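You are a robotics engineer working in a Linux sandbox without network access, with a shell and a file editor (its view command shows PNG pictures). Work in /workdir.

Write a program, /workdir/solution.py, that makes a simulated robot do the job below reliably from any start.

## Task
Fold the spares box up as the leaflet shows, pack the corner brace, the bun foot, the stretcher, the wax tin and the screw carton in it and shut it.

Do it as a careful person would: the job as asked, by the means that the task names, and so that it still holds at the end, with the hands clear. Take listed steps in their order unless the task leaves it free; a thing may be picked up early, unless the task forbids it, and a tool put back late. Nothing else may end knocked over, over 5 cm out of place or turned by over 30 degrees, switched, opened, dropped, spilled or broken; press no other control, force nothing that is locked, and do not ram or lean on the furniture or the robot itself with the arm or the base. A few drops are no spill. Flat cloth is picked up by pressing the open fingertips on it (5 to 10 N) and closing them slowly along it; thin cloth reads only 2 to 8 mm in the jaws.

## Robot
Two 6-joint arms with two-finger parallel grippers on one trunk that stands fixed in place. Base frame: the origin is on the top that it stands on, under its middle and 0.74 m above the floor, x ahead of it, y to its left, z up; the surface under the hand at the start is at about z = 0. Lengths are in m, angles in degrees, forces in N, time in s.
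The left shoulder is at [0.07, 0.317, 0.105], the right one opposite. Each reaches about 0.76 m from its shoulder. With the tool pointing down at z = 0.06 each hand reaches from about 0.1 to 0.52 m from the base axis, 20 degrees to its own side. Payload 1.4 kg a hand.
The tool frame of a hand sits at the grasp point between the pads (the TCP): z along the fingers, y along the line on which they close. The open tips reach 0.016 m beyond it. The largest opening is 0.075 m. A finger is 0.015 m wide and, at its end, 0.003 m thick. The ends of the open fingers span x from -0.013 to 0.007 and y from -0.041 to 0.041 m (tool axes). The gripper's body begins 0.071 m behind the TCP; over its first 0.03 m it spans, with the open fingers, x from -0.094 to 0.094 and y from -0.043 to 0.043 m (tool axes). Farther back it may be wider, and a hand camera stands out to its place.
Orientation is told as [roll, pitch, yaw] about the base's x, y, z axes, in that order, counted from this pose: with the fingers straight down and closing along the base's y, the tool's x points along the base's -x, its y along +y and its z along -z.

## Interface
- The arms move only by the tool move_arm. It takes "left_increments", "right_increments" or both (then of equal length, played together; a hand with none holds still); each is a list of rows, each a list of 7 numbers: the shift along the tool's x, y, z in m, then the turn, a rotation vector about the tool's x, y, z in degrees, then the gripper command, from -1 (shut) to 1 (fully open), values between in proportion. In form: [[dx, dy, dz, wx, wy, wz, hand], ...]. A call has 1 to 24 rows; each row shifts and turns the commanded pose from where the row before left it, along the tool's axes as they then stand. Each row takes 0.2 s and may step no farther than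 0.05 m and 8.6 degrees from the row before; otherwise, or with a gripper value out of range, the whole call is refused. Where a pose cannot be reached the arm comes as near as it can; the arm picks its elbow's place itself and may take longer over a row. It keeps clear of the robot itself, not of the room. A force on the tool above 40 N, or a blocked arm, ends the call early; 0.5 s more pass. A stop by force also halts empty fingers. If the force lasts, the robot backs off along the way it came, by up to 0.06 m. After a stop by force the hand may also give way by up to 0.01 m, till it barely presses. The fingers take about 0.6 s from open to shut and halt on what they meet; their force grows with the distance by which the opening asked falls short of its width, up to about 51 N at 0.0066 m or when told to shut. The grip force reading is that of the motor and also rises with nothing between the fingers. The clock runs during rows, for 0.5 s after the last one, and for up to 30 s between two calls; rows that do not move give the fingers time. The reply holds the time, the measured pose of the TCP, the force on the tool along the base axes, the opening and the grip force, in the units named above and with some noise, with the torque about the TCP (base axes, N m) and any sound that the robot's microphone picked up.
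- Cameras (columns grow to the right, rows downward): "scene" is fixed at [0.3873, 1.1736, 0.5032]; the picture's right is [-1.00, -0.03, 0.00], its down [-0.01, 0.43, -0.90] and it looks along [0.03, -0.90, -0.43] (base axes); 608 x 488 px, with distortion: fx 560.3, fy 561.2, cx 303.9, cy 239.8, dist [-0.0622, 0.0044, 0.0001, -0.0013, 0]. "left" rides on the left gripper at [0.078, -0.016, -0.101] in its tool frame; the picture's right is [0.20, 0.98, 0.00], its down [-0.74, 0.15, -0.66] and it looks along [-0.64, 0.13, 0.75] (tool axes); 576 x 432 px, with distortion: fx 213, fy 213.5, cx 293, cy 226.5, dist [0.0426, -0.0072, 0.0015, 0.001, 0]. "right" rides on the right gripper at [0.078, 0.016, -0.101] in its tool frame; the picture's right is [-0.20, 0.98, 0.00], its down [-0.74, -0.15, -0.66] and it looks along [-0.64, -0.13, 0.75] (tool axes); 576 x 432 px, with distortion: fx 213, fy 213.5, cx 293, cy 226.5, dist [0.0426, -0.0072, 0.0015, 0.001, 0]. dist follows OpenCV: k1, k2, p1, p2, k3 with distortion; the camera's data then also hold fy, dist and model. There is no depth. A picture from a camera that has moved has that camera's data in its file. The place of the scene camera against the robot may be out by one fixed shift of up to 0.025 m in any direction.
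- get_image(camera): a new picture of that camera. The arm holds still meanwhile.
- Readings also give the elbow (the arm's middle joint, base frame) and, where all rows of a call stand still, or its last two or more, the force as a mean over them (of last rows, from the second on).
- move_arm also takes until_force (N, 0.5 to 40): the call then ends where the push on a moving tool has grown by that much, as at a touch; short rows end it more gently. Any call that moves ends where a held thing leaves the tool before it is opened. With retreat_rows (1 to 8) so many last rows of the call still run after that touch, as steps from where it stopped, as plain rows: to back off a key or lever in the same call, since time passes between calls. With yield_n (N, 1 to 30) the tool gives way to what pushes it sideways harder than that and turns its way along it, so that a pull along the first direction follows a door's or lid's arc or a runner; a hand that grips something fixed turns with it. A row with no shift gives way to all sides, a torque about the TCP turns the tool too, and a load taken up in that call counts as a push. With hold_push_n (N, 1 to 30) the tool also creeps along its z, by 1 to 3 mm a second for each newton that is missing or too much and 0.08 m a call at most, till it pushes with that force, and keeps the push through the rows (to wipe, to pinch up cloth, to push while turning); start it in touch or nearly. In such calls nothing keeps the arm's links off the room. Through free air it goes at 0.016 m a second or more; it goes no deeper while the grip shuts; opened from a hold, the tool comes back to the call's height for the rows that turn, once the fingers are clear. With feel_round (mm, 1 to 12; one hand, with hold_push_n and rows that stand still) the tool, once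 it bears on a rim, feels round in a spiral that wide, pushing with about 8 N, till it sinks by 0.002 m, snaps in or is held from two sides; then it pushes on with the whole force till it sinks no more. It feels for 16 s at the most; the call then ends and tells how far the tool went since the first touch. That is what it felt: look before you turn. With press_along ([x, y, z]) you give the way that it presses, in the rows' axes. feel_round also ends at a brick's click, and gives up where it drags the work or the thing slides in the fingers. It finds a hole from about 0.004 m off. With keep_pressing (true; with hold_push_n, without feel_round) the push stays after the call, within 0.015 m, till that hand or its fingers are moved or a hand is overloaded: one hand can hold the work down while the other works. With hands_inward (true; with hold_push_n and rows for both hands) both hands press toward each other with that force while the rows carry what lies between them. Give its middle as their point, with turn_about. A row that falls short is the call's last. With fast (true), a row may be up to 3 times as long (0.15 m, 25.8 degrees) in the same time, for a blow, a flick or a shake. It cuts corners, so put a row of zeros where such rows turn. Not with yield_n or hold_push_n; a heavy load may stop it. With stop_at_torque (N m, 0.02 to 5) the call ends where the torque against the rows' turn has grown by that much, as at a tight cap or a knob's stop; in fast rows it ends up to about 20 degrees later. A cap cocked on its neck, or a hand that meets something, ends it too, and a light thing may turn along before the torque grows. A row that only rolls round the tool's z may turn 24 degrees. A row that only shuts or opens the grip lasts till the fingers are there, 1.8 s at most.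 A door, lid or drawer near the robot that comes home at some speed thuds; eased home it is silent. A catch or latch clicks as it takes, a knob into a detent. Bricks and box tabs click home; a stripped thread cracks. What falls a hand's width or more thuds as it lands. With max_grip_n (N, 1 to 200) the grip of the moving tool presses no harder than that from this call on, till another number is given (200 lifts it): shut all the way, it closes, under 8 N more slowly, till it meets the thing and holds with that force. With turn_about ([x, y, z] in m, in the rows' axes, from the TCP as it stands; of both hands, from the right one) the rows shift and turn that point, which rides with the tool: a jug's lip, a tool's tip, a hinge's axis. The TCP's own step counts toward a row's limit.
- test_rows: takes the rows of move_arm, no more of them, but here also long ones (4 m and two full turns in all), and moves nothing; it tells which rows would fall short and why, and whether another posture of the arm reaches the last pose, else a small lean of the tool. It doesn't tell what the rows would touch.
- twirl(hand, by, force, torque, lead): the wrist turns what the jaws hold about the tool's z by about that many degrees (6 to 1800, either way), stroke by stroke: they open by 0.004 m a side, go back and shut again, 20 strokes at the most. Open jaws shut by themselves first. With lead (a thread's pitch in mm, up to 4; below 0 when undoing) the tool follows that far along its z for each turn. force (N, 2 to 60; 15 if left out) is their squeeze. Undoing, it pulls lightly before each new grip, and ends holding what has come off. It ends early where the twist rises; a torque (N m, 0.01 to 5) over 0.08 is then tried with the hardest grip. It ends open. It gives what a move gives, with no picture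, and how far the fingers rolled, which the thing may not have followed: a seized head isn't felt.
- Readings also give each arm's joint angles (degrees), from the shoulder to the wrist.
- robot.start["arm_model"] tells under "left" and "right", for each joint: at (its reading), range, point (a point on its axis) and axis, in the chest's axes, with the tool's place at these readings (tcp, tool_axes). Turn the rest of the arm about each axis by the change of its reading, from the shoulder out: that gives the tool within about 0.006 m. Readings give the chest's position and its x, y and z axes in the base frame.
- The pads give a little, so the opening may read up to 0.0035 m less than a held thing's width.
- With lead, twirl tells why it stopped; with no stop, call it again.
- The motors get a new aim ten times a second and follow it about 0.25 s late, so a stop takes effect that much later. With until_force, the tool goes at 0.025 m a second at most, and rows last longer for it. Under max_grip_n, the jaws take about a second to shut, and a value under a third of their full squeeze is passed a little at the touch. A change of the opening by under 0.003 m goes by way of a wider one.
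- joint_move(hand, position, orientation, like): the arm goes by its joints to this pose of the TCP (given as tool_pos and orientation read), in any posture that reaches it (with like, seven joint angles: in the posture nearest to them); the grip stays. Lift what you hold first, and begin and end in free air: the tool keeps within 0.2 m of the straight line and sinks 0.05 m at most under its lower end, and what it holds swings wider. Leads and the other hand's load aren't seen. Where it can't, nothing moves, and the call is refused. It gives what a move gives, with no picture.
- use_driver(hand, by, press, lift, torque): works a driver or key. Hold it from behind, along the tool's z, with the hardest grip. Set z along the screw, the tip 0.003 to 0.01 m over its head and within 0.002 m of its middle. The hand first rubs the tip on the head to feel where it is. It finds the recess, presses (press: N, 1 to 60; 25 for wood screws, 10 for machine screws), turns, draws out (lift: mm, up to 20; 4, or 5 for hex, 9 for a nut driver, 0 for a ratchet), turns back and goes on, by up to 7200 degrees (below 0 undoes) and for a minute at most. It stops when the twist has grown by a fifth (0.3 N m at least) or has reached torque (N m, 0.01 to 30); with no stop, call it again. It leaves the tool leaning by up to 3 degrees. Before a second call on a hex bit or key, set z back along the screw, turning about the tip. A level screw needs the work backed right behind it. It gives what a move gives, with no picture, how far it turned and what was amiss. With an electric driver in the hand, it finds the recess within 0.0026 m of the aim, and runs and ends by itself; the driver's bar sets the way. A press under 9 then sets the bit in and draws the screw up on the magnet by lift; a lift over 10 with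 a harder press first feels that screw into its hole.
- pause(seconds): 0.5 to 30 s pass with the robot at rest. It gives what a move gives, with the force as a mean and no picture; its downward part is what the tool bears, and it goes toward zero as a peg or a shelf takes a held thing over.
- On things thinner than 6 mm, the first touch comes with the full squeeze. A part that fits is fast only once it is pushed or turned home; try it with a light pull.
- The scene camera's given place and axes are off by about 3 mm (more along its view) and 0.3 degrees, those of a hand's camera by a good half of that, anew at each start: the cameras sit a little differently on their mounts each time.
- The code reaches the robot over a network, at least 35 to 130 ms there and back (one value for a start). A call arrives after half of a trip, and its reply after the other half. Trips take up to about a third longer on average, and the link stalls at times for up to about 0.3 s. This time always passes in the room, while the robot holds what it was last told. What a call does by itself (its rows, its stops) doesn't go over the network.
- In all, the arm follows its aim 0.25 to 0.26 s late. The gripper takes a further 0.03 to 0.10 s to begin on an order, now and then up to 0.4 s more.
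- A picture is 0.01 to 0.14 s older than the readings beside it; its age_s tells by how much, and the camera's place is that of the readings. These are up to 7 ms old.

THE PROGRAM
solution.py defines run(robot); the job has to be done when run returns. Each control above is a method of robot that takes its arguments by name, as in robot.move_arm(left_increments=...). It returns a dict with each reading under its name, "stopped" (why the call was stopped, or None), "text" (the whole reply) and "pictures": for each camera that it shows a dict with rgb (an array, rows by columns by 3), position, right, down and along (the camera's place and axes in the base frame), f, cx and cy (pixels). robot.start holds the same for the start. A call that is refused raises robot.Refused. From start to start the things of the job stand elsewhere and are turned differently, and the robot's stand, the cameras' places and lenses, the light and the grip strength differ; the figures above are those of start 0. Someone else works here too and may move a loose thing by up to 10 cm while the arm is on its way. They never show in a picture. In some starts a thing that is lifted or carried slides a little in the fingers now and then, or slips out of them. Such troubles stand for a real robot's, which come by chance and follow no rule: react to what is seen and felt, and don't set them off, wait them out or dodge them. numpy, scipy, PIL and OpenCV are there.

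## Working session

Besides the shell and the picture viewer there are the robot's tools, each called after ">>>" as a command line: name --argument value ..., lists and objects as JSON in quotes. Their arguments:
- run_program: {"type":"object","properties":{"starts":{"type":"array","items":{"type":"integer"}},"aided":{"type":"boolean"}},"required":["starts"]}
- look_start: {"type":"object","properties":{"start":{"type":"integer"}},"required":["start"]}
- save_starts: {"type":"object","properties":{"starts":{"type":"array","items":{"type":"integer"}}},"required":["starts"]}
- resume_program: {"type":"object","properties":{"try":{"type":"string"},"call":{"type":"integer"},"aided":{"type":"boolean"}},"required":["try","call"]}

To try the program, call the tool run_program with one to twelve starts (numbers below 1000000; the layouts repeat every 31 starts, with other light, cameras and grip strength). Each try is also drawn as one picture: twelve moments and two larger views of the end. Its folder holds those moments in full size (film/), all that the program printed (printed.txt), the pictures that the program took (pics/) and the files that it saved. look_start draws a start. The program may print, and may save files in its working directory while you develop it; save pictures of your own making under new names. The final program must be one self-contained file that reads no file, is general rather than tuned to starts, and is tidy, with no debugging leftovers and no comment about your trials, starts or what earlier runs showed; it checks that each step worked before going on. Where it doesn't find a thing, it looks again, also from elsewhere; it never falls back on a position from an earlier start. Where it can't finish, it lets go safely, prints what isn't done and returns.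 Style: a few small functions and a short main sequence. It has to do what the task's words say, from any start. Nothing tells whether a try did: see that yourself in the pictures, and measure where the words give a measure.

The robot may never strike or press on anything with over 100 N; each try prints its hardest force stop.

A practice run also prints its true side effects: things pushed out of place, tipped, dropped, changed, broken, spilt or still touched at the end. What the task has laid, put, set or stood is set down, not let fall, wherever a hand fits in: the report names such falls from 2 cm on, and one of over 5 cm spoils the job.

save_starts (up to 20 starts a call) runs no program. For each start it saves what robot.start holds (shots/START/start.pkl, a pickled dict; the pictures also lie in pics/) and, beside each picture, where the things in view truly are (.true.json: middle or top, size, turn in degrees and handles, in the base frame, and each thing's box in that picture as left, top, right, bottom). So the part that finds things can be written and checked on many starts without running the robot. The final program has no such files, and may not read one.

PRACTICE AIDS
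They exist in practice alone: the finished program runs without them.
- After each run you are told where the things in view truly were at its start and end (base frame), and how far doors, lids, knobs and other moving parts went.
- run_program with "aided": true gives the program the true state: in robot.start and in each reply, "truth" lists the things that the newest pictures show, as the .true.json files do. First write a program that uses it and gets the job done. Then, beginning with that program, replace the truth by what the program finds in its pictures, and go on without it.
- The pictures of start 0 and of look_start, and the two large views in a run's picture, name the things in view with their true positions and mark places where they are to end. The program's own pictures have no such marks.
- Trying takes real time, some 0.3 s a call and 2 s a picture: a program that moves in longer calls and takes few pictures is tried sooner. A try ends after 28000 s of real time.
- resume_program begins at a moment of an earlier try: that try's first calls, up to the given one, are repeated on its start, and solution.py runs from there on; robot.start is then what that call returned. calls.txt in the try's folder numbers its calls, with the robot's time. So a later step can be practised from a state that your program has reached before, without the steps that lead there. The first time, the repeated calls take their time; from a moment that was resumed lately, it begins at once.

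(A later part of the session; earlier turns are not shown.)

```bash
cd /workdir; cat src/10_geometry.py src/20_card.py src/30_room.py
```

```text
"""Folds the spares box, packs the five spares in it and shuts it.

Lengths are in mm, angles in degrees and forces in N. Poses are 4 x 4 matrices, and most
helpers also take stacks of them. A hand's pose is that of the point between its fingertips.
"""
import re
from collections import namedtuple
from contextlib import suppress
from itertools import product

import cv2
import numpy as np
from numpy.linalg import inv, norm
from scipy.spatial import cKDTree
from scipy.spatial.transform import Rotation

LEFT, RIGHT = "left", "right"
OTHER = {LEFT: RIGHT, RIGHT: LEFT}


class Snag(Exception):
    """A step didn't go as planned."""


# ---------------------------------------------------------------- geometry

X, Y, Z = np.eye(3)
DOWN = np.diag([-1.0, 1, -1, 1])


def sin(degrees):
    return np.sin(np.radians(degrees))


def cos(degrees):
    return np.cos(np.radians(degrees))


def atan(y, x):
    return np.degrees(np.arctan2(y, x))


def dot(a, b):
    return (a * b).sum(-1)


def vector(*parts):
    return np.stack(np.broadcast_arrays(*parts), -1).astype(float)


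def grid(*axes):
    """Every combination of the values, one array for each axis."""
    return [a.ravel() for a in np.meshgrid(*axes, indexing="ij")]


def shift(x=0, y=0, z=0):
    p = vector(x, y, z)
    T = np.tile(np.eye(4), p.shape[:-1] + (1, 1))
    T[..., :3, 3] = p
    return T


def spin(axis, degrees):
    K = np.zeros((4, 4))
    K[:3, :3] = [[0, -axis[2], axis[1]], [axis[2], 0, -axis[0]], [-axis[1], axis[0], 0]]
    degrees = np.asarray(degrees, float)[..., None, None]
    return np.eye(4) + sin(degrees) * K + (1 - cos(degrees)) * (K @ K)


def flat(x, y, heading):
    return shift(x, y) @ spin(Z, heading)


def place(T):
    return T[..., :3, 3]


def heading(T):
    return atan(T[..., 1, 0], T[..., 0, 0])


def apply(T, points):
    """Rows of points, given in the frame T, in the frame that T is given in."""
    return np.asarray(points, float) @ np.swapaxes(T[..., :3, :3], -1, -2) + T[..., None, :3, 3]


def rotation(T):
    return Rotation.from_matrix(T[..., :3, :3]).as_rotvec(degrees=True)


def motion(move, turn):
    T = shift(*move)
    T[:3, :3] = Rotation.from_rotvec(turn, degrees=True).as_matrix()
    return T


def between(A, B, part):
    change = inv(A) @ B
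    return A @ motion(place(change) * part, rotation(change) * part)


def rows_needed(A, B, length, angle):
    change = inv(A) @ B
    return int(max(norm(place(change)) / length, norm(rotation(change)) / angle)) + 1


def to_segment(points, a, b):
    along = np.clip(dot(points - a, b - a) / dot(b - a, b - a), 0, 1)
    return norm(points - a - along[..., None] * (b - a), axis=-1)


def along_outline(corners, spacing):
    """Evenly spaced points on a closed outline, its direction there and the number of each one's side."""
    sides = np.roll(corners, -1, 0) - corners
    lengths = norm(sides, axis=1)
    counts = (lengths / spacing + 0.5).astype(int)
    side = np.repeat(np.arange(len(corners)), counts)
    part = (np.arange(len(side)) - (np.cumsum(counts) - counts)[side] + 0.5) / counts[side]
    return corners[side] + sides[side] * part[:, None], sides[side] / lengths[side, None], side


# ---------------------------------------------------------------- the arms' kinematics

FOOT = {LEFT: vector(60, 300, 0), RIGHT: vector(60, -300, 0)}
STAND = {hand: shift(*foot) for hand, foot in FOOT.items()}  # refined from pictures
UPPER, FORE, WRIST, CRANK = 264, 252.3, 73.9, 13.76
JOINTS = [(shift(z=105), Z, 0), (shift(20), Y, 0), (shift(z=UPPER), Y, -CRANK),
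          (shift(z=FORE), Y, CRANK), (shift(z=WRIST), -X, 0), (shift(), Z, 0)]
TIP, TCP = shift(44, 0, 184.4), shift(z=-18)
JOINT_RANGE = np.array([[-148, -88, 24, -88, -88, -118], [148, 118, 175, 88, 88, 118]])
STIFFNESS = np.radians([80e3, 80e3, 80e3, 10e3, 10e3, 10e3])
WEIGHTS = [(1, 132, 14.4), (2, 126, 9.6), (3, 37, 4.6), (4, 0, 3.9), (5, 80, 6.9)]  # link, place along it, weight
FLEX, BACKLASH = np.array([0, 3, 3, 23, 23, 0]) * 1e-5, 0.15


def links(hand, q):
    """The frames of the six links and of the fingertips at these joint angles."""
    frames = [STAND[hand]]
    for k, (offset, axis, zero) in enumerate(JOINTS):
        frames.append(frames[-1] @ offset @ spin(axis, q[..., k] + zero))
    return frames[1:] + [frames[-1] @ TIP]


def joints(hand, T):
    """The joint angles for a hand's pose; out of reach, the elbow's is out of its range."""
    T = inv(STAND[hand]) @ T
    wrist = place(T @ inv(TIP)) - 105 * Z
    azimuth = atan(wrist[..., 1], wrist[..., 0])
    out, side = vector(cos(azimuth), sin(azimuth), 0), vector(-sin(azimuth), cos(azimuth), 0)
    x, z = T[..., :3, 0], T[..., :3, 2]
    yaw = np.degrees(np.arcsin(np.clip(dot(z, side), -1, 1)))
    pitch = atan(dot(z, out), z[..., 2]) % 360
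    r, h = dot(wrist, out) - 20 - WRIST * sin(pitch), wrist[..., 2] - WRIST * cos(pitch)
    stretch = (r * r + h * h - UPPER ** 2 - FORE ** 2) / (2 * UPPER * FORE)
    bend = np.degrees(np.arccos(np.clip(stretch, -1, 1)))
    shoulder = atan(r, h) - atan(FORE * sin(bend), UPPER + FORE * cos(bend))
    elbow = bend + CRANK - 100 * np.maximum(stretch - 1, 0)
    level = vector(cos(azimuth) * cos(pitch), sin(azimuth) * cos(pitch), -sin(pitch))
    roll = atan(dot(np.cross(level, x), z), dot(level, x))
    return vector(azimuth, shoulder, elbow, pitch - shoulder - bend - CRANK, yaw, roll)


def give(hand, q, load):
    """How far the soft joints give way when the hand exerts a force and a moment, in its own axes."""
    frames = links(hand, q)
    force, moment = (dot(frames[-1][..., :3, :3], load[..., None, k:k + 3]) for k in (0, 3))
    return torques(frames, force, place(frames[-1]), moment) / STIFFNESS


def sag(hand, q):
    """How far the joints hang under the arm's weight without their readings showing it."""
    frames = links(hand, q)
    load = sum(torques(frames, -weight * Z, place(frames[link] @ shift(z=z))) * (np.arange(6) <= link) for link, z, weight in WEIGHTS)
    return load * FLEX + BACKLASH * np.tanh(load / 100)


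def torques(frames, force, point, moment=0):
    return vector(*(dot(T[..., :3, :3] @ axis, np.cross(point - place(T), force) + moment) for T, (_, axis, _) in zip(frames, JOINTS)))


# ---------------------------------------------------------------- the box
# Its frame lies under the middle of its floor, with x toward its left side and y toward its front.

Panel = namedtuple("Panel", "parent crease corners")
CARD, WALL = 3, 53


def panel(parent, corners):
    """A panel whose outline starts and ends on its crease. The crease's frame has y pointing into it."""
    corners = np.array(corners, float)
    middle, (dx, dy) = (corners[0] + corners[-1]) / 2, corners[0] - corners[-1]
    if (corners.mean(0) - middle) @ (-dy, dx) < 0:
        return panel(parent, corners[::-1])
    return Panel(parent, flat(*middle, atan(dy, dx)), np.c_[corners, np.zeros(len(corners))])


def blank():
    def mirrored(*half):
        return [*half, *((-x, y) for x, y in half[::-1])]

    panels = {"floor": panel(None, mirrored((101.5, -84.2), (101.5, 84.2))),
              "front wall": panel("floor", mirrored((100, 84.2), (100, 135.1))),
              "wall top": panel("front wall", mirrored((99, 135.1), (99, 141.8))),
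              "inner wall": panel("wall top", mirrored((98.5, 141.8), (96.2, 191.3))),
              "back wall": panel("floor", mirrored((100, -84.2), (100, -135.1))),
              "lid": panel("back wall", mirrored((97, -135.1), (97, -292.3))),
              "flap": panel("lid", mirrored((92, -292.3), (81.2, -336.1)))}
    side = np.array([(101.5, -80.7), (152.7, -80.7), (152.7, 80.7), (101.5, 80.7)])
    ear = np.array([(150.7, 80.7), (150.7, 120.6), (140.7, 140.9), (103.7, 140.9), (103.7, 80.7)])
    wing = np.array([(97, -140), (113, -147), (126, -163), (140.2, -187), (140.2, -270), (97, -287)])
    for name, way in (("left", 1), ("right", -1)):
        panels[name + " side"] = panel("floor", side * (way, 1))
        panels[name + " front ear"] = panel(name + " side", ear * (way, 1))
        panels[name + " back ear"] = panel(name + " side", np.minimum(ear, (151, 139.4)) * (way, -1))
        panels[name + " wing"] = panel("lid", wing * (way, 1))
    return panels


PANELS = blank()


def hinge(angle):
    """Folding by an angle, in the crease's frame."""
    return shift(z=CARD / 2) @ spin(X, angle) @ shift(z=-CARD / 2)


def folded(name, angles):
    """How a panel has moved from its place in the flat blank."""
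    parent, crease, _ = PANELS[name]
    if parent is None:
        return shift()
    return folded(parent, angles) @ crease @ hinge(angles.get(name, 0)) @ inv(crease)


def rim(angles, spacing=20):
    """Points all along the panels' edges, in the box's frame."""
    return np.vstack([apply(folded(name, angles), along_outline(p.corners, spacing)[0]) for name, p in PANELS.items()])


# ---------------------------------------------------------------- what stands on the bench

Solid = namedtuple("Solid", "colour size rounding corners")


def prism(colour, *half_top):
    corners = np.unique([(x * way, y, z) for x, y, top in half_top for way in (1.0, -1.0) for z in (0, top)], axis=0)
    return Solid(colour, np.ptp(corners, axis=0), 0, corners)


def disc(colour, *rings):
    angles = np.arange(0, 360, 30)
    corners = np.vstack([vector(r * cos(angles), r * sin(angles), z) for r, z in rings])
    return Solid(colour, np.ptp(corners, axis=0), max(rings)[0], corners)


SOLIDS = {"stretcher": prism("wood", (80, -10.5, 21), (80, 10.5, 21)),
          "corner brace": prism("wood", (42, -18, 31), (7, 18, 31)),
          "screw carton": prism("carton", (31, -20, 26), (31, 20, 26)),
          "bun foot": disc("wood", (18, 0), (26, 8), (26, 14), (17, 28)),
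          "wax tin": disc("yellow", (26, 0), (26, 21)),
          "tape measure": prism("green", (35, -35, 38), (35, 35, 38))}
FACES = {name: [solid] for name, solid in SOLIDS.items()}  # the ways in which a thing can lie after a fall
FACES["corner brace"] += [prism("wood", (42, -15.5, 0), (42, 15.5, 0), (7, -15.5, 36), (7, 15.5, 36))]
FACES["screw carton"] += [prism("paper", (31, -20, 26), (31, 20, 26)), prism("paper", (31, -13, 40), (31, 13, 40))]
FACES["wax tin"] += [disc("metal", (26, 0), (26, 21))]
SPARES = ["corner brace", "bun foot", "stretcher", "wax tin", "screw carton"]
LEAFLET, LEAFLET_SLOPE = np.array([420, 297, 150]), 62.6
BENCH = flat(60, 300, -45) @ shift(-50)  # x runs across the bench, from its front edge to the wall
BENCH_DEPTH = 696
UNDER_LID = np.array([200, 165, 72])  # what the box takes up with its lid shut or ajar

# Balls that cover a hand (x, y, z, radius, jaw that they ride on) and its arm (link, x, z, radius).
FINGER_BALLS = [(x, y * jaw, z, r, jaw) for jaw in (1, -1) for x, y, z, r in
                [(0, 1, -4, 4), (-5, 3, -18, 6), (0, 6, -35, 7), (-25, 6, -35, 7), (-3, 11, -62, 11), (-48, 11, -62, 11)]]
HAND_BALLS = np.array(FINGER_BALLS + [(x, y, -100, 17, 0) for x in (-8, -44, -80) for y in (-30, 30)]
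                      + [(-44, 0, -145, 32, 0), (-44, 0, -184, 35, 0), (30, 0, -138, 14, 0), (78, 16, -119, 20, 0)], float)
ARM_BALLS = [(3, -48, 68, 45), (3, 0, 0, 40), (2, -15, 190, 35), (2, -30, 130, 35), (2, -45, 70, 35), (2, -30, 5, 65),
             (1, 0, 180, 45), (1, 0, 100, 45)]
RADII = np.r_[HAND_BALLS[:, 3], [ball[3] for ball in ARM_BALLS]]


def to_block(points, T, size, rounding=0):
    """Distance from a block whose middle is at T."""
    beyond = np.abs((points - place(T)) @ T[:3, :3]) - size / 2 + (rounding, rounding, 0)
    across = norm(np.maximum(beyond[..., :2], 0), axis=-1) + np.minimum(beyond[..., :2].max(-1), 0) - rounding
    above = beyond[..., 2]
    return np.hypot(np.maximum(across, 0), np.maximum(above, 0)) + np.minimum(np.maximum(across, above), 0)


def to_solid(points, name, T):
    if name == "leaflet":
        return to_block(points, T @ spin(X, LEAFLET_SLOPE) @ shift(0, LEAFLET[1] / 2, -LEAFLET[2] / 2), LEAFLET)
    solid = SOLIDS[name]
    return to_block(points, T @ shift(z=solid.size[2] / 2), solid.size, solid.rounding)


def to_mast(points):
    return np.minimum(to_segment(points, 0 * Z, 50 * Z) - 50, to_segment(points, 50 * Z, vector(-50, 0, 500)) - 28)


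def hand_balls(width):
    return HAND_BALLS[:, :3] + np.multiply.outer(np.multiply(width, 0.5), HAND_BALLS[:, 4:] * Y)


def balls(hand, q, width):
    """Where the balls that cover the hand and its arm are."""
    frames = links(hand, q)
    arm = [apply(frames[link], [(x, 0, z)]) for link, x, z, _ in ARM_BALLS]
    return np.concatenate([apply(frames[-1], hand_balls(width) * (1, -1 if hand == LEFT else 1, 1))] + arm, axis=-2)


def own_room(hand, q, width, refused):
    """Room that an arm has to its joints' limits, to the robot's body and to postures refused before, at these readings of its joints."""
    centres, count, frames = as_read(hand, balls(hand, q, width)), len(HAND_BALLS), links(hand, q)
    shoulder, elbow = (as_read(hand, place(T)[..., None, :]) for T in frames[1:3])
    own_base, other_base = (to_segment(centres, FOOT[each], FOOT[each] + 105 * Z) for each in (hand, OTHER[hand]))
    mount = to_segment(centres - FOOT[hand], vector(23, -81, 42), vector(23, 81, 42))
    camera = np.arange(len(RADII)) == count - 1
    itself = np.min([own_base - 65 - 24 * camera, mount - 21, to_segment(centres, shoulder, elbow) - 52], axis=0) - RADII
    body = np.minimum(to_mast(centres) - 6, other_base - 115) - RADII
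    limits = 3 * np.minimum((q - JOINT_RANGE[0]) * (1, 1, 0.4, 1, 1, 1), JOINT_RANGE[1] - q)
    wrist_ahead = dot(place(frames[4] - frames[0]), frames[0][..., :3, 0]) * 2 - 40
    return np.min([limits.min(-1), wrist_ahead, itself[..., :count].min(-1), body.min(-1),
                   *(2 * norm(q - each, axis=-1) - 20 for each in refused)], axis=0)


def as_read(hand, points):
    """Where the robot, which keeps its parts apart by its readings, believes points of an arm to be."""
    return apply(shift(*FOOT[hand]) @ inv(STAND[hand]), points)


def gap_between(centres, others):
    radii = RADII + 5 + 10 * (np.arange(len(RADII)) >= len(HAND_BALLS))
    squares = dot(centres, centres)[..., :, None] + dot(others, others)[..., None, :] - 2 * centres @ np.swapaxes(others, -1, -2)
    return ((np.sqrt(np.abs(squares)) - radii).min(-1) - radii).min(-1)


class Scene:
    """What is known of the box and the other things."""

    def __init__(self):
        self.box, self.angles, self.places = None, {}, {}

    def is_packed(self, name):
        """Whether a spare lies on the box's floor, clear of where the flap and the wings go."""
        if name not in self.places:
            return False
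        corners = apply(inv(self.box) @ self.places[name], SOLIDS[name].corners)
        return bool(np.all((np.abs(corners[:, 0]) < 94) & (corners[:, 1] > -84) & (corners[:, 1] < 67)))

    def move_box(self, box):
        for name in filter(self.is_packed, SPARES):
            self.places[name] = box @ inv(self.box) @ self.places[name]
        self.box = box

    def distance(self, points, ignoring=()):
        """Distance of points from all that isn't named."""
        found = [to_solid(points, name, T) for name, T in self.places.items() if name not in ignoring]
        if self.box is not None and "box" not in ignoring:
            found.append(cKDTree(apply(self.box, rim(self.angles, 8))).query(points, distance_upper_bound=60)[0] - CARD)
            if self.angles.get("back wall", 0) > 20:
                found.append(to_block(points, self.box @ shift(z=UNDER_LID[2] / 2), UNDER_LID))
        return np.min(found + [to_mast(points), BENCH_DEPTH - (points - place(BENCH)) @ BENCH[:3, 0]], axis=0)

    def room(self, centres, ignoring=()):
        """Room around an arm's balls; the fingers may touch the bench if that is named."""
        first = len(FINGER_BALLS) if "bench" in ignoring else 0
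        return np.minimum((self.distance(centres, ignoring) - RADII).min(-1), (centres[..., 2] - RADII)[..., first:].min(-1))


def route(start, goal, room, wanted, spread):
    """Points on a way from start to goal, by a detour if need be, where room(points) is as wanted or as at the ends."""
    random = np.random.default_rng(0)
    ends = room(np.array([start, goal])) - 2

    def clear(these, those):
        lines = np.linspace([way[-1] for way in these], [way[-1] for way in those], 24, axis=1)
        needed = np.minimum(*(end + 10 * share * norm((lines - p) / spread, axis=-1) for end, p in zip(ends, (start, goal))))
        return (room(lines) >= np.minimum(needed, wanted * share)).all(1)

    def gone(way):
        return np.r_[0, np.cumsum(norm(np.diff(way, axis=0) / spread, axis=1))]

    def some(ways, count):
        return [ways[k] for k in random.integers(len(ways), size=count)]

    trees = [[start]], [[goal]]
    for share in (1, 1, 0.7, 0.7, 0.5, 0.5, 0.4, 0.4, 0.3, 0.3, 0.3, 0.2, 0.2, 0.2):
        out, back = (some(tree, min(len(trees[0]) * len(trees[1]), 200)) for tree in trees)
        ways = [a + b[::-1] for a, b, joined in zip(out, back, clear(out, back)) if joined]
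        if ways:
            way = np.array(min(ways, key=lambda each: gone(each)[-1]))
            return vector(*(np.interp(np.linspace(0, gone(way)[-1], 60), gone(way), column) for column in way.T))
        for tree in trees:
            old = some(tree, 80)
            new = [way + [way[-1] + random.normal(size=len(start)) * spread * random.uniform(0.2, 0.9)] for way in old]
            tree += [way for way, fits in zip(new, clear(old, new)) if fits]
    raise Snag("there is no clear way")
```

```bash
cd /workdir; cat src/40_arms.py src/55_look.py
```

```text
# ---------------------------------------------------------------- moving the arms

Step = namedtuple("Step", "pose width load", defaults=[np.zeros(6)])
PARKED = {LEFT: np.array([70.0, -3, 78, 70, 0, 0]), RIGHT: np.array([32.0, -20, 85, 75, 0, 0])}
DETOUR = np.array([15, 20, 25, 20, 15, 25])
FULL_GRIP = 200


class Slipped(Snag):
    """What the hand held has left it."""


class Jolted(Snag):
    """The force on the hand has stopped it."""


def exerting(T, width, *pushes, moment=(0, 0, 0)):
    """A step that exerts a moment and forces, each given with the point where it acts."""
    force = sum((np.array(f, float) for f, _ in pushes), np.zeros(3))
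    moment = sum((np.cross(p - place(T), f) for f, p in pushes), np.array(moment, float))
    return Step(T, width, np.r_[force @ T[:3, :3], moment @ T[:3, :3]])


def moved(T, steps):
    return [step._replace(pose=T @ step.pose) for step in steps]


def backed_off(T, distance=62):
    return T @ shift(z=-distance)


def bearable(hand, q, bent):
    """How many times as far the joints could give way before the robot takes its arm to be blocked."""
    behind = norm(place(links(hand, q + bent)[-1]) - place(links(hand, q)[-1]), axis=-1)
    return 1 / np.maximum(behind / 106, np.abs(bent).max(-1) / 14 + 0.01)


def row(A, B, width):
    change = inv(A) @ B
    return np.r_[place(change) / 1000, rotation(change), np.clip(width / 37.5 - 1, -1, 1)].tolist()


class Arms:
    """Moves the hands by true poses, and has them push by aiming beyond what they touch."""

    def __init__(self, robot):
        self.robot, self.reply = robot, robot.start
        self.error = {hand: np.zeros(6) for hand in FOOT}
        self.command = {hand: self.read(hand) for hand in FOOT}
        self.step = {hand: Step(self.pose(hand), self.width(hand)) for hand in FOOT}
        self.refused = {hand: [] for hand in FOOT}
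        self.rests, self.heard = dict.fromkeys(FOOT, 0), ""

    def read(self, hand):
        T = shift(*np.multiply(self.reply[hand + "_tool_pos"], 1000))
        T[:3, :3] = Rotation.from_euler("xyz", self.reply[hand + "_orientation"], degrees=True).as_matrix()
        return STAND[hand] @ shift(*-FOOT[hand]) @ T @ DOWN

    def angles(self, hand):
        q = joints(hand, self.read(hand) @ inv(TCP))
        return q + sag(hand, q) + self.error[hand]

    def pose(self, hand):
        return links(hand, self.angles(hand))[-1]

    def width(self, hand):
        return self.reply[hand + "_width"] * 1000

    def correct(self, hand, stand, error):
        """Take note of where the arm truly stands and how far its joints are from their readings."""
        q = joints(hand, self.step[hand].pose) + error - self.error[hand]
        self.command[hand], STAND[hand] = stand @ inv(STAND[hand]) @ self.command[hand], stand
        self.error[hand], self.step[hand] = error, self.step[hand]._replace(pose=links(hand, q)[-1])

    def aim(self, hand, step):
        q = joints(hand, step.pose)
        bent = give(hand, q, step.load)
        q = q + bent * min(bearable(hand, q, bent), 1) - sag(hand, q) - self.error[hand]
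        return links(hand, np.clip(q, *JOINT_RANGE))[-1] @ TCP

    def reaches(self, hand, step):
        """Ask the robot whether it would go all the way to a step, coming in along the fingers."""
        way = np.linspace(self.angles(hand), joints(hand, backed_off(step.pose)), 9)[1:]
        poses = [self.command[hand], *(self.aim(hand, Step(T, 0)) for T in (*links(hand, way)[-1], step.pose @ shift(z=2)))]
        rows = [row(A, B, step.width) for A, B in zip(poses, poses[1:])]
        return not re.search(rf"short: row [\d, ]*{len(rows)}", self.robot.test_rows(**{hand + "_increments": rows})["text"])

    def send(self, hand, aims, carrying, options):
        """Go through pairs of a commanded pose and an opening, a row for each unless it is too far."""
        while aims:
            poses, rows, goals = [self.command[hand]], [], []
            while len(rows) < 24 and sum(goals) < len(aims):
                T, width = aims[sum(goals)]
                count = rows_needed(poses[-1], T, 46, 8)
                poses.append(between(poses[-1], T, 1 / count))
                rows.append(row(*poses[-2:], width))
                goals.append(count == 1)
            self.reply = self.robot.move_arm(**{hand + "_increments": rows}, **options)
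            self.heard += " ".join(re.findall("heard:.*", self.reply["text"]))
            early = re.search(r"(?:out of reach|stopped in).*?row (\d+)", self.reply["text"])
            done = min(int(early[1]), len(rows)) if early else len(rows)
            self.command[hand], aims = poses[done], aims[max(sum(goals[:done]), 1):]
            if early or self.reply["stopped"]:
                self.interrupted(hand, carrying)

    def interrupted(self, hand, carrying):
        """Give up the move, unless it was only card that eased off the fingers."""
        why, other = self.reply["stopped"] or "out of reach", OTHER[hand]
        if "robot's body" in self.reply["text"]:
            self.refused[hand].append(joints(hand, self.command[hand] @ inv(TCP)))
        for each in FOOT if self.reply["stopped"] else [hand]:
            if self.reply["stopped"] or not self.step[hand].load.any():
                self.command[each] = between(self.read(each), self.command[each], 0.07)
            self.rests[each] = 0
        if "held thing" in why and not carrying:
            if self.step[other].load.any():
                self.move(other, self.step[other])
            return
        self.step[hand] = Step(self.pose(hand), self.step[hand].width)
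        if "held thing" in why:
            raise Slipped("it slipped from the fingers")
        raise (Jolted if "force" in why else Snag)(f"the {hand} arm fell short ({why.split(';')[0]})")

    def settle(self, hand):
        """With the hand at rest in free air, its reading tells where a stop has left the commanded pose."""
        self.rests[hand] += 1
        self.command[hand] = between(self.command[hand], self.read(hand), 1 / self.rests[hand])

    def move(self, hand, *steps, pace=20, rows=1, hold=0, grip=None, carrying=False):
        """Go straight from step to step, by at most pace mm a row, and stay at the last for hold rows."""
        aims = []
        for step in steps:
            last, self.step[hand] = self.step[hand], step
            count = max(rows, rows_needed(last.pose, step.pose, pace, 7.5))
            for part in np.arange(1, count + 1) / count:
                width, load = (a + (b - a) * part for a, b in zip(last[1:], step[1:]))
                aims.append((self.aim(hand, Step(between(last.pose, step.pose, part), width, load)), width))
        self.send(hand, aims + aims[-1:] * hold, carrying, {"max_grip_n": grip} if grip else {})

    def set_jaws(self, hand, width, grip=FULL_GRIP):
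        self.move(hand, self.step[hand]._replace(width=width), grip=grip)
        return self.width(hand)


def free_room(job, hand, q, width, ignoring=()):
    """Room around an arm at these joint angles, with the other one where it is."""
    arms, other = job.arms, OTHER[hand]
    centres, read = balls(hand, q, width), q - arms.error[hand]
    aimed = balls(other, joints(other, arms.command[other] @ inv(TCP)), arms.width(other))
    return np.min([own_room(hand, read, width, arms.refused[hand]), job.scene.room(centres, ignoring),
                   gap_between(centres, balls(other, arms.angles(other), arms.width(other))) + 5,
                   gap_between(as_read(hand, balls(hand, read, width)), as_read(other, aimed))], axis=0)


def travel(job, hand, T, width, cargo=None):
    """Take a hand through free air to a pose; cargo is the corners of what it holds, in its frame."""
    def room(q):
        found = free_room(job, hand, q, max(width, job.arms.width(hand)))
        if cargo is None:
            return found
        corners = apply(links(hand, q)[-1], cargo)
        return np.minimum(found, np.minimum(job.scene.distance(corners), corners[..., 2]).min(-1))

    if job.arms.step[hand].load.any():
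        here = Step(job.arms.pose(hand), job.arms.step[hand].width)
        job.arms.move(hand, here, *moved(shift(z=22), [here]), rows=5)
    start, goal = joints(hand, job.arms.step[hand].pose), joints(hand, T)
    try:
        way = route(start, goal, room, 28, DETOUR)
    except Snag:
        way = np.vstack([route(start, PARKED[hand], room, 28, DETOUR), route(PARKED[hand], goal, room, 28, DETOUR)])
    gone = np.r_[0, np.cumsum(norm(np.diff(way, axis=0) * (1.2, 1.2, 1, 1, 0.8, 0.6), axis=1))]
    marks = np.linspace(0, gone[-1], int(gone[-1] / (4.5 if cargo is None else 3)) + 2)[1:]
    poses = links(hand, vector(*(np.interp(marks, gone, column) for column in way.T)))[-1]
    widths = np.where(marks < min(30, gone[-1] / 2), job.arms.step[hand].width, width)
    job.arms.move(hand, *map(Step, poses, widths), pace=46, hold=2, carrying=cargo is not None)
    job.arms.settle(hand)


def park(job, hand):
    if norm(job.arms.angles(hand) - PARKED[hand]) > 8:
        travel(job, hand, links(hand, PARKED[hand])[-1], 0)


def let_go(job):
    """Ease off both hands, open them a little and lift them clear."""
    arms = job.arms
    for hand in FOOT:
        with suppress(Snag):
            arms.move(hand, Step(arms.pose(hand), arms.step[hand].width), rows=5)
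    for hand in FOOT:
        T = arms.pose(hand)
        if T[2, 3] < 100:
            with suppress(Snag):
                width = arms.set_jaws(hand, min(75, arms.width(hand) + 20))
                ups = np.r_[shift(z=115 - T[2, 3]) @ T @ spin(Y, -np.arange(0, 40, 5)), T @ shift(z=[-60, -25])]
                room = free_room(job, hand, joints(hand, ups), width, ["box"])
                arms.move(hand, Step(ups[np.argmax(np.minimum(room, 5))], width), pace=8)


# ---------------------------------------------------------------- looking

SEEN = 0.5
Sighting = namedtuple("Sighting", "score box angles")


def viewpoints(job, hand, target, distance, spread=1.0):
    """Hand poses with room around them whose camera has a point in plain sight; and how steeply each looks down."""
    turn, lean, tilt, ahead, aside, farther = np.random.default_rng(0).uniform(-1, 1, (6, 700))
    outward = target - FOOT[hand]
    T = spin(Z, atan(outward[1], outward[0]) + 70 * spread * turn) @ spin(X, 25 * spread * lean) @ hand_down(0, 22 + 42 * tilt)
    seen = shift(*place(job.eyes.mount[hand])) @ spin(Y, 7 * ahead - 17) @ spin(X, 10 * aside) @ shift(z=distance * (1 + 0.2 * spread * farther))
    T = shift(*(target - place(T @ seen)).T) @ T
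    room = free_room(job, hand, joints(hand, T), 0)
    T, seen = (each[room > np.clip(room.max() - 15, 18, 30)] for each in (T, seen))
    if not len(T):
        raise Snag("there is nowhere to look from")
    return T, -(T @ seen)[:, 2, 2]


def look_at(job, hand, target, distance=250, merit=lambda cameras: 0):
    """A picture of a point from well above it, not from where the hand is, and from a camera pose of high merit."""
    poses, steep = viewpoints(job, hand, target, distance)
    way = norm(joints(hand, poses) - job.arms.angles(hand), axis=1)
    travel(job, hand, poses[np.argmax(steep + merit(poses @ job.eyes.mount[hand]) - way / 600 - (way < 15))], 0)
    return job.eyes.picture(job, hand)


def look_all_round(job, hand, target, count):
    """Pictures of a point from postures as different as can be."""
    poses, steep = viewpoints(job, hand, target, 290, 1.3)
    poses = poses[steep > min(0.6, np.median(steep))]
    q = joints(hand, poses) / (15, 15, 20, 25, 20, 45)
    chosen = [int(np.argmin(norm(joints(hand, poses) - job.arms.angles(hand), axis=1)))]
    while len(chosen) < count:
        chosen.append(int(np.argmax(norm(q[:, None] - q[chosen], axis=-1).min(1))))
    views = []
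    while chosen:
        here = chosen.pop(0)
        with suppress(Snag):
            travel(job, hand, poses[here], 0)
            views.append(job.eyes.picture(job, hand))
        chosen.sort(key=lambda k: norm(q[k] - q[here]))
    return views


def survey(job):
    """Find the blank and the leaflet, learn the arms' errors from the blank, and find the loose things."""
    scene = job.scene
    overview = job.eyes.picture(job, "scene")
    scene.places["leaflet"], _ = fit_thing(scene, "leaflet", [overview], guesses_near(on_bench((460, 170, -93)), 220, 30, 20000), (16, 12, 8, 5, 4))
    scene.box, _ = fit_box(overview, on_bench(HOME), {}, guesses_near(on_bench(HOME), 200, 90, 9000), (25, 18, 12, 8, 5, 3))
    views = []
    for hand, target in ((LEFT, shift(0, -50)), (RIGHT, shift(0, -190))):
        park(job, OTHER[hand])
        views += look_all_round(job, hand, place(scene.box @ target), 14)
    calibrate(job, views)
    scene.places["leaflet"], _ = fit_thing(scene, "leaflet", views, guesses_near(scene.places["leaflet"], 30, 4), (16, 10, 6, 4, 3))
    for name in ("tape measure", "wax tin", "screw carton", "stretcher", "bun foot", "corner brace"):
        hunt(job, name, views)
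    find_spare(job, "tape measure")


def hunt(job, name, views):
    """Find a thing in these pictures, or else look for it all over the bench."""
    spots = [(RIGHT, 420, -220), (RIGHT, 560, -180), (RIGHT, 580, -340), (RIGHT, 270, -160),
             (LEFT, 220, 470), (LEFT, 480, 470), (LEFT, 290, 660), (LEFT, 260, 220), (LEFT, 250, 0)]
    if SOLIDS[name].colour == "wood":
        spots = spots[4:] + spots[:4]
    while True:
        T, score = recognise(job, name, views)
        if score > SEEN:
            job.scene.places[name] = T
            return
        if not spots:
            raise Snag(f"the {name} is nowhere to be seen")
        hand, *spot = spots.pop(0)
        with suppress(Snag):
            park(job, OTHER[hand])
            views = [look_at(job, hand, place(on_bench((*spot, 0))), 300)]


def check_spare(job, hand, name, grip):
    """Look whether a spare is still where it was, and correct its place across the jaws of a hand that is to grip it at this pose."""
    before = job.scene.places[name]
    T, score = fit_thing(job.scene, name, [job.eyes.picture(job, hand)], guesses_near(before, 8, 8), (4, 2, 1.2, 1))
    off, sideways = place(T @ inv(before) @ grip - grip), grip[:3, 1] * (1, 1, 0)
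    if score < 0.3 or norm(off) > 12:
        raise Snag(f"the {name} has moved")
    job.scene.places[name] = shift(*(sideways * dot(off, sideways))) @ before


def find_spare(job, name):
    """Take a close look at a spare, wherever it has got to, and tell which hand is nearer to it."""
    places = job.scene.places
    for _ in range(3):
        before = places[name]
        hand = min(FOOT, key=lambda each: norm(place(before) - FOOT[each]))
        park(job, OTHER[hand])
        view = look_at(job, hand, place(before), 160 + 0.65 * SOLIDS[name].size[0])
        T, score = recognise(job, name, [view], np.vstack([guesses_near(before, reach, 180, 3000) for reach in (25, 70)]))
        if score > SEEN and norm(place(T - before)) < 25:
            places[name] = T
            return hand
        hunt(job, name, [view])
    raise Snag(f"the {name} can't be made out")


def check_box(job, hand):
    scene = job.scene
    box, score = fit_box(job.eyes.picture(job, hand), scene.box, scene.angles, guesses_near(scene.box, 8, 2), (5, 3, 2, 1, 0.7))
    if score < 0.15:
        raise Snag("the box has moved")
    scene.move_box(box)


def inspect(job, *creases):
    """Look at the box from above for its pose, and for the angles of some creases."""
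    scene = job.scene
    focus = scene.box @ (folded(creases[0], scene.angles) @ PANELS[creases[0]].crease if creases else shift(0, -40))

    def merit(cameras):
        x, y, z = apply(inv(cameras) @ scene.box, rim(scene.angles)).T
        along, up, inward = place(inv(focus) @ cameras).T
        askew = ramp(np.abs(atan(inward, np.hypot(along, up)) - 28), 5, 25) * bool(creases)
        return np.mean((np.abs(x) < 1.25 * z) & (y > -z) & (y < 0.1 * z), axis=0) - 0.5 * askew

    def read(angles, unsure, guesses=guesses_near(scene.box, 25, 6), reaches=(12, 8, 5, 3, 2, 1)):
        box, score = fit_box(view, scene.box, angles, guesses, reaches, unsure)
        for _ in range(2 * bool(creases)):
            angles = {**angles, **fit_angles(view, box, angles, creases)}
            box, score = fit_box(view, box, angles, guesses_near(box, 6, 2), (3, 2, 1))
        return Sighting(score, box, angles)

    view = look_at(job, LEFT, place(focus) * 0.65 + place(scene.box @ shift(0, -70)) * 0.35, 250 if creases and not job.unsure else 300, merit)
    best = read(scene.angles, job.unsure)
    if job.unsure and (square := read({**scene.angles, **dict.fromkeys(job.unsure, 90)}, [])).score > best.score:
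        best = square
    if best.score < 0.4:
        afar = read(scene.angles, job.unsure, guesses_near(scene.box, 130, 45, 5000), (25, 18, 12, 8, 5, 3, 2, 1))
        best = afar if afar.score > best.score + 0.05 else best
    if best.score < 0.28:
        raise Snag("the box can't be made out")
    scene.move_box(best.box)
    scene.angles.update(best.angles)
    job.unsure = []


def look_again(job):
    if job.arms.error[LEFT].any():
        park(job, RIGHT)
        inspect(job, *job.unsure)
```

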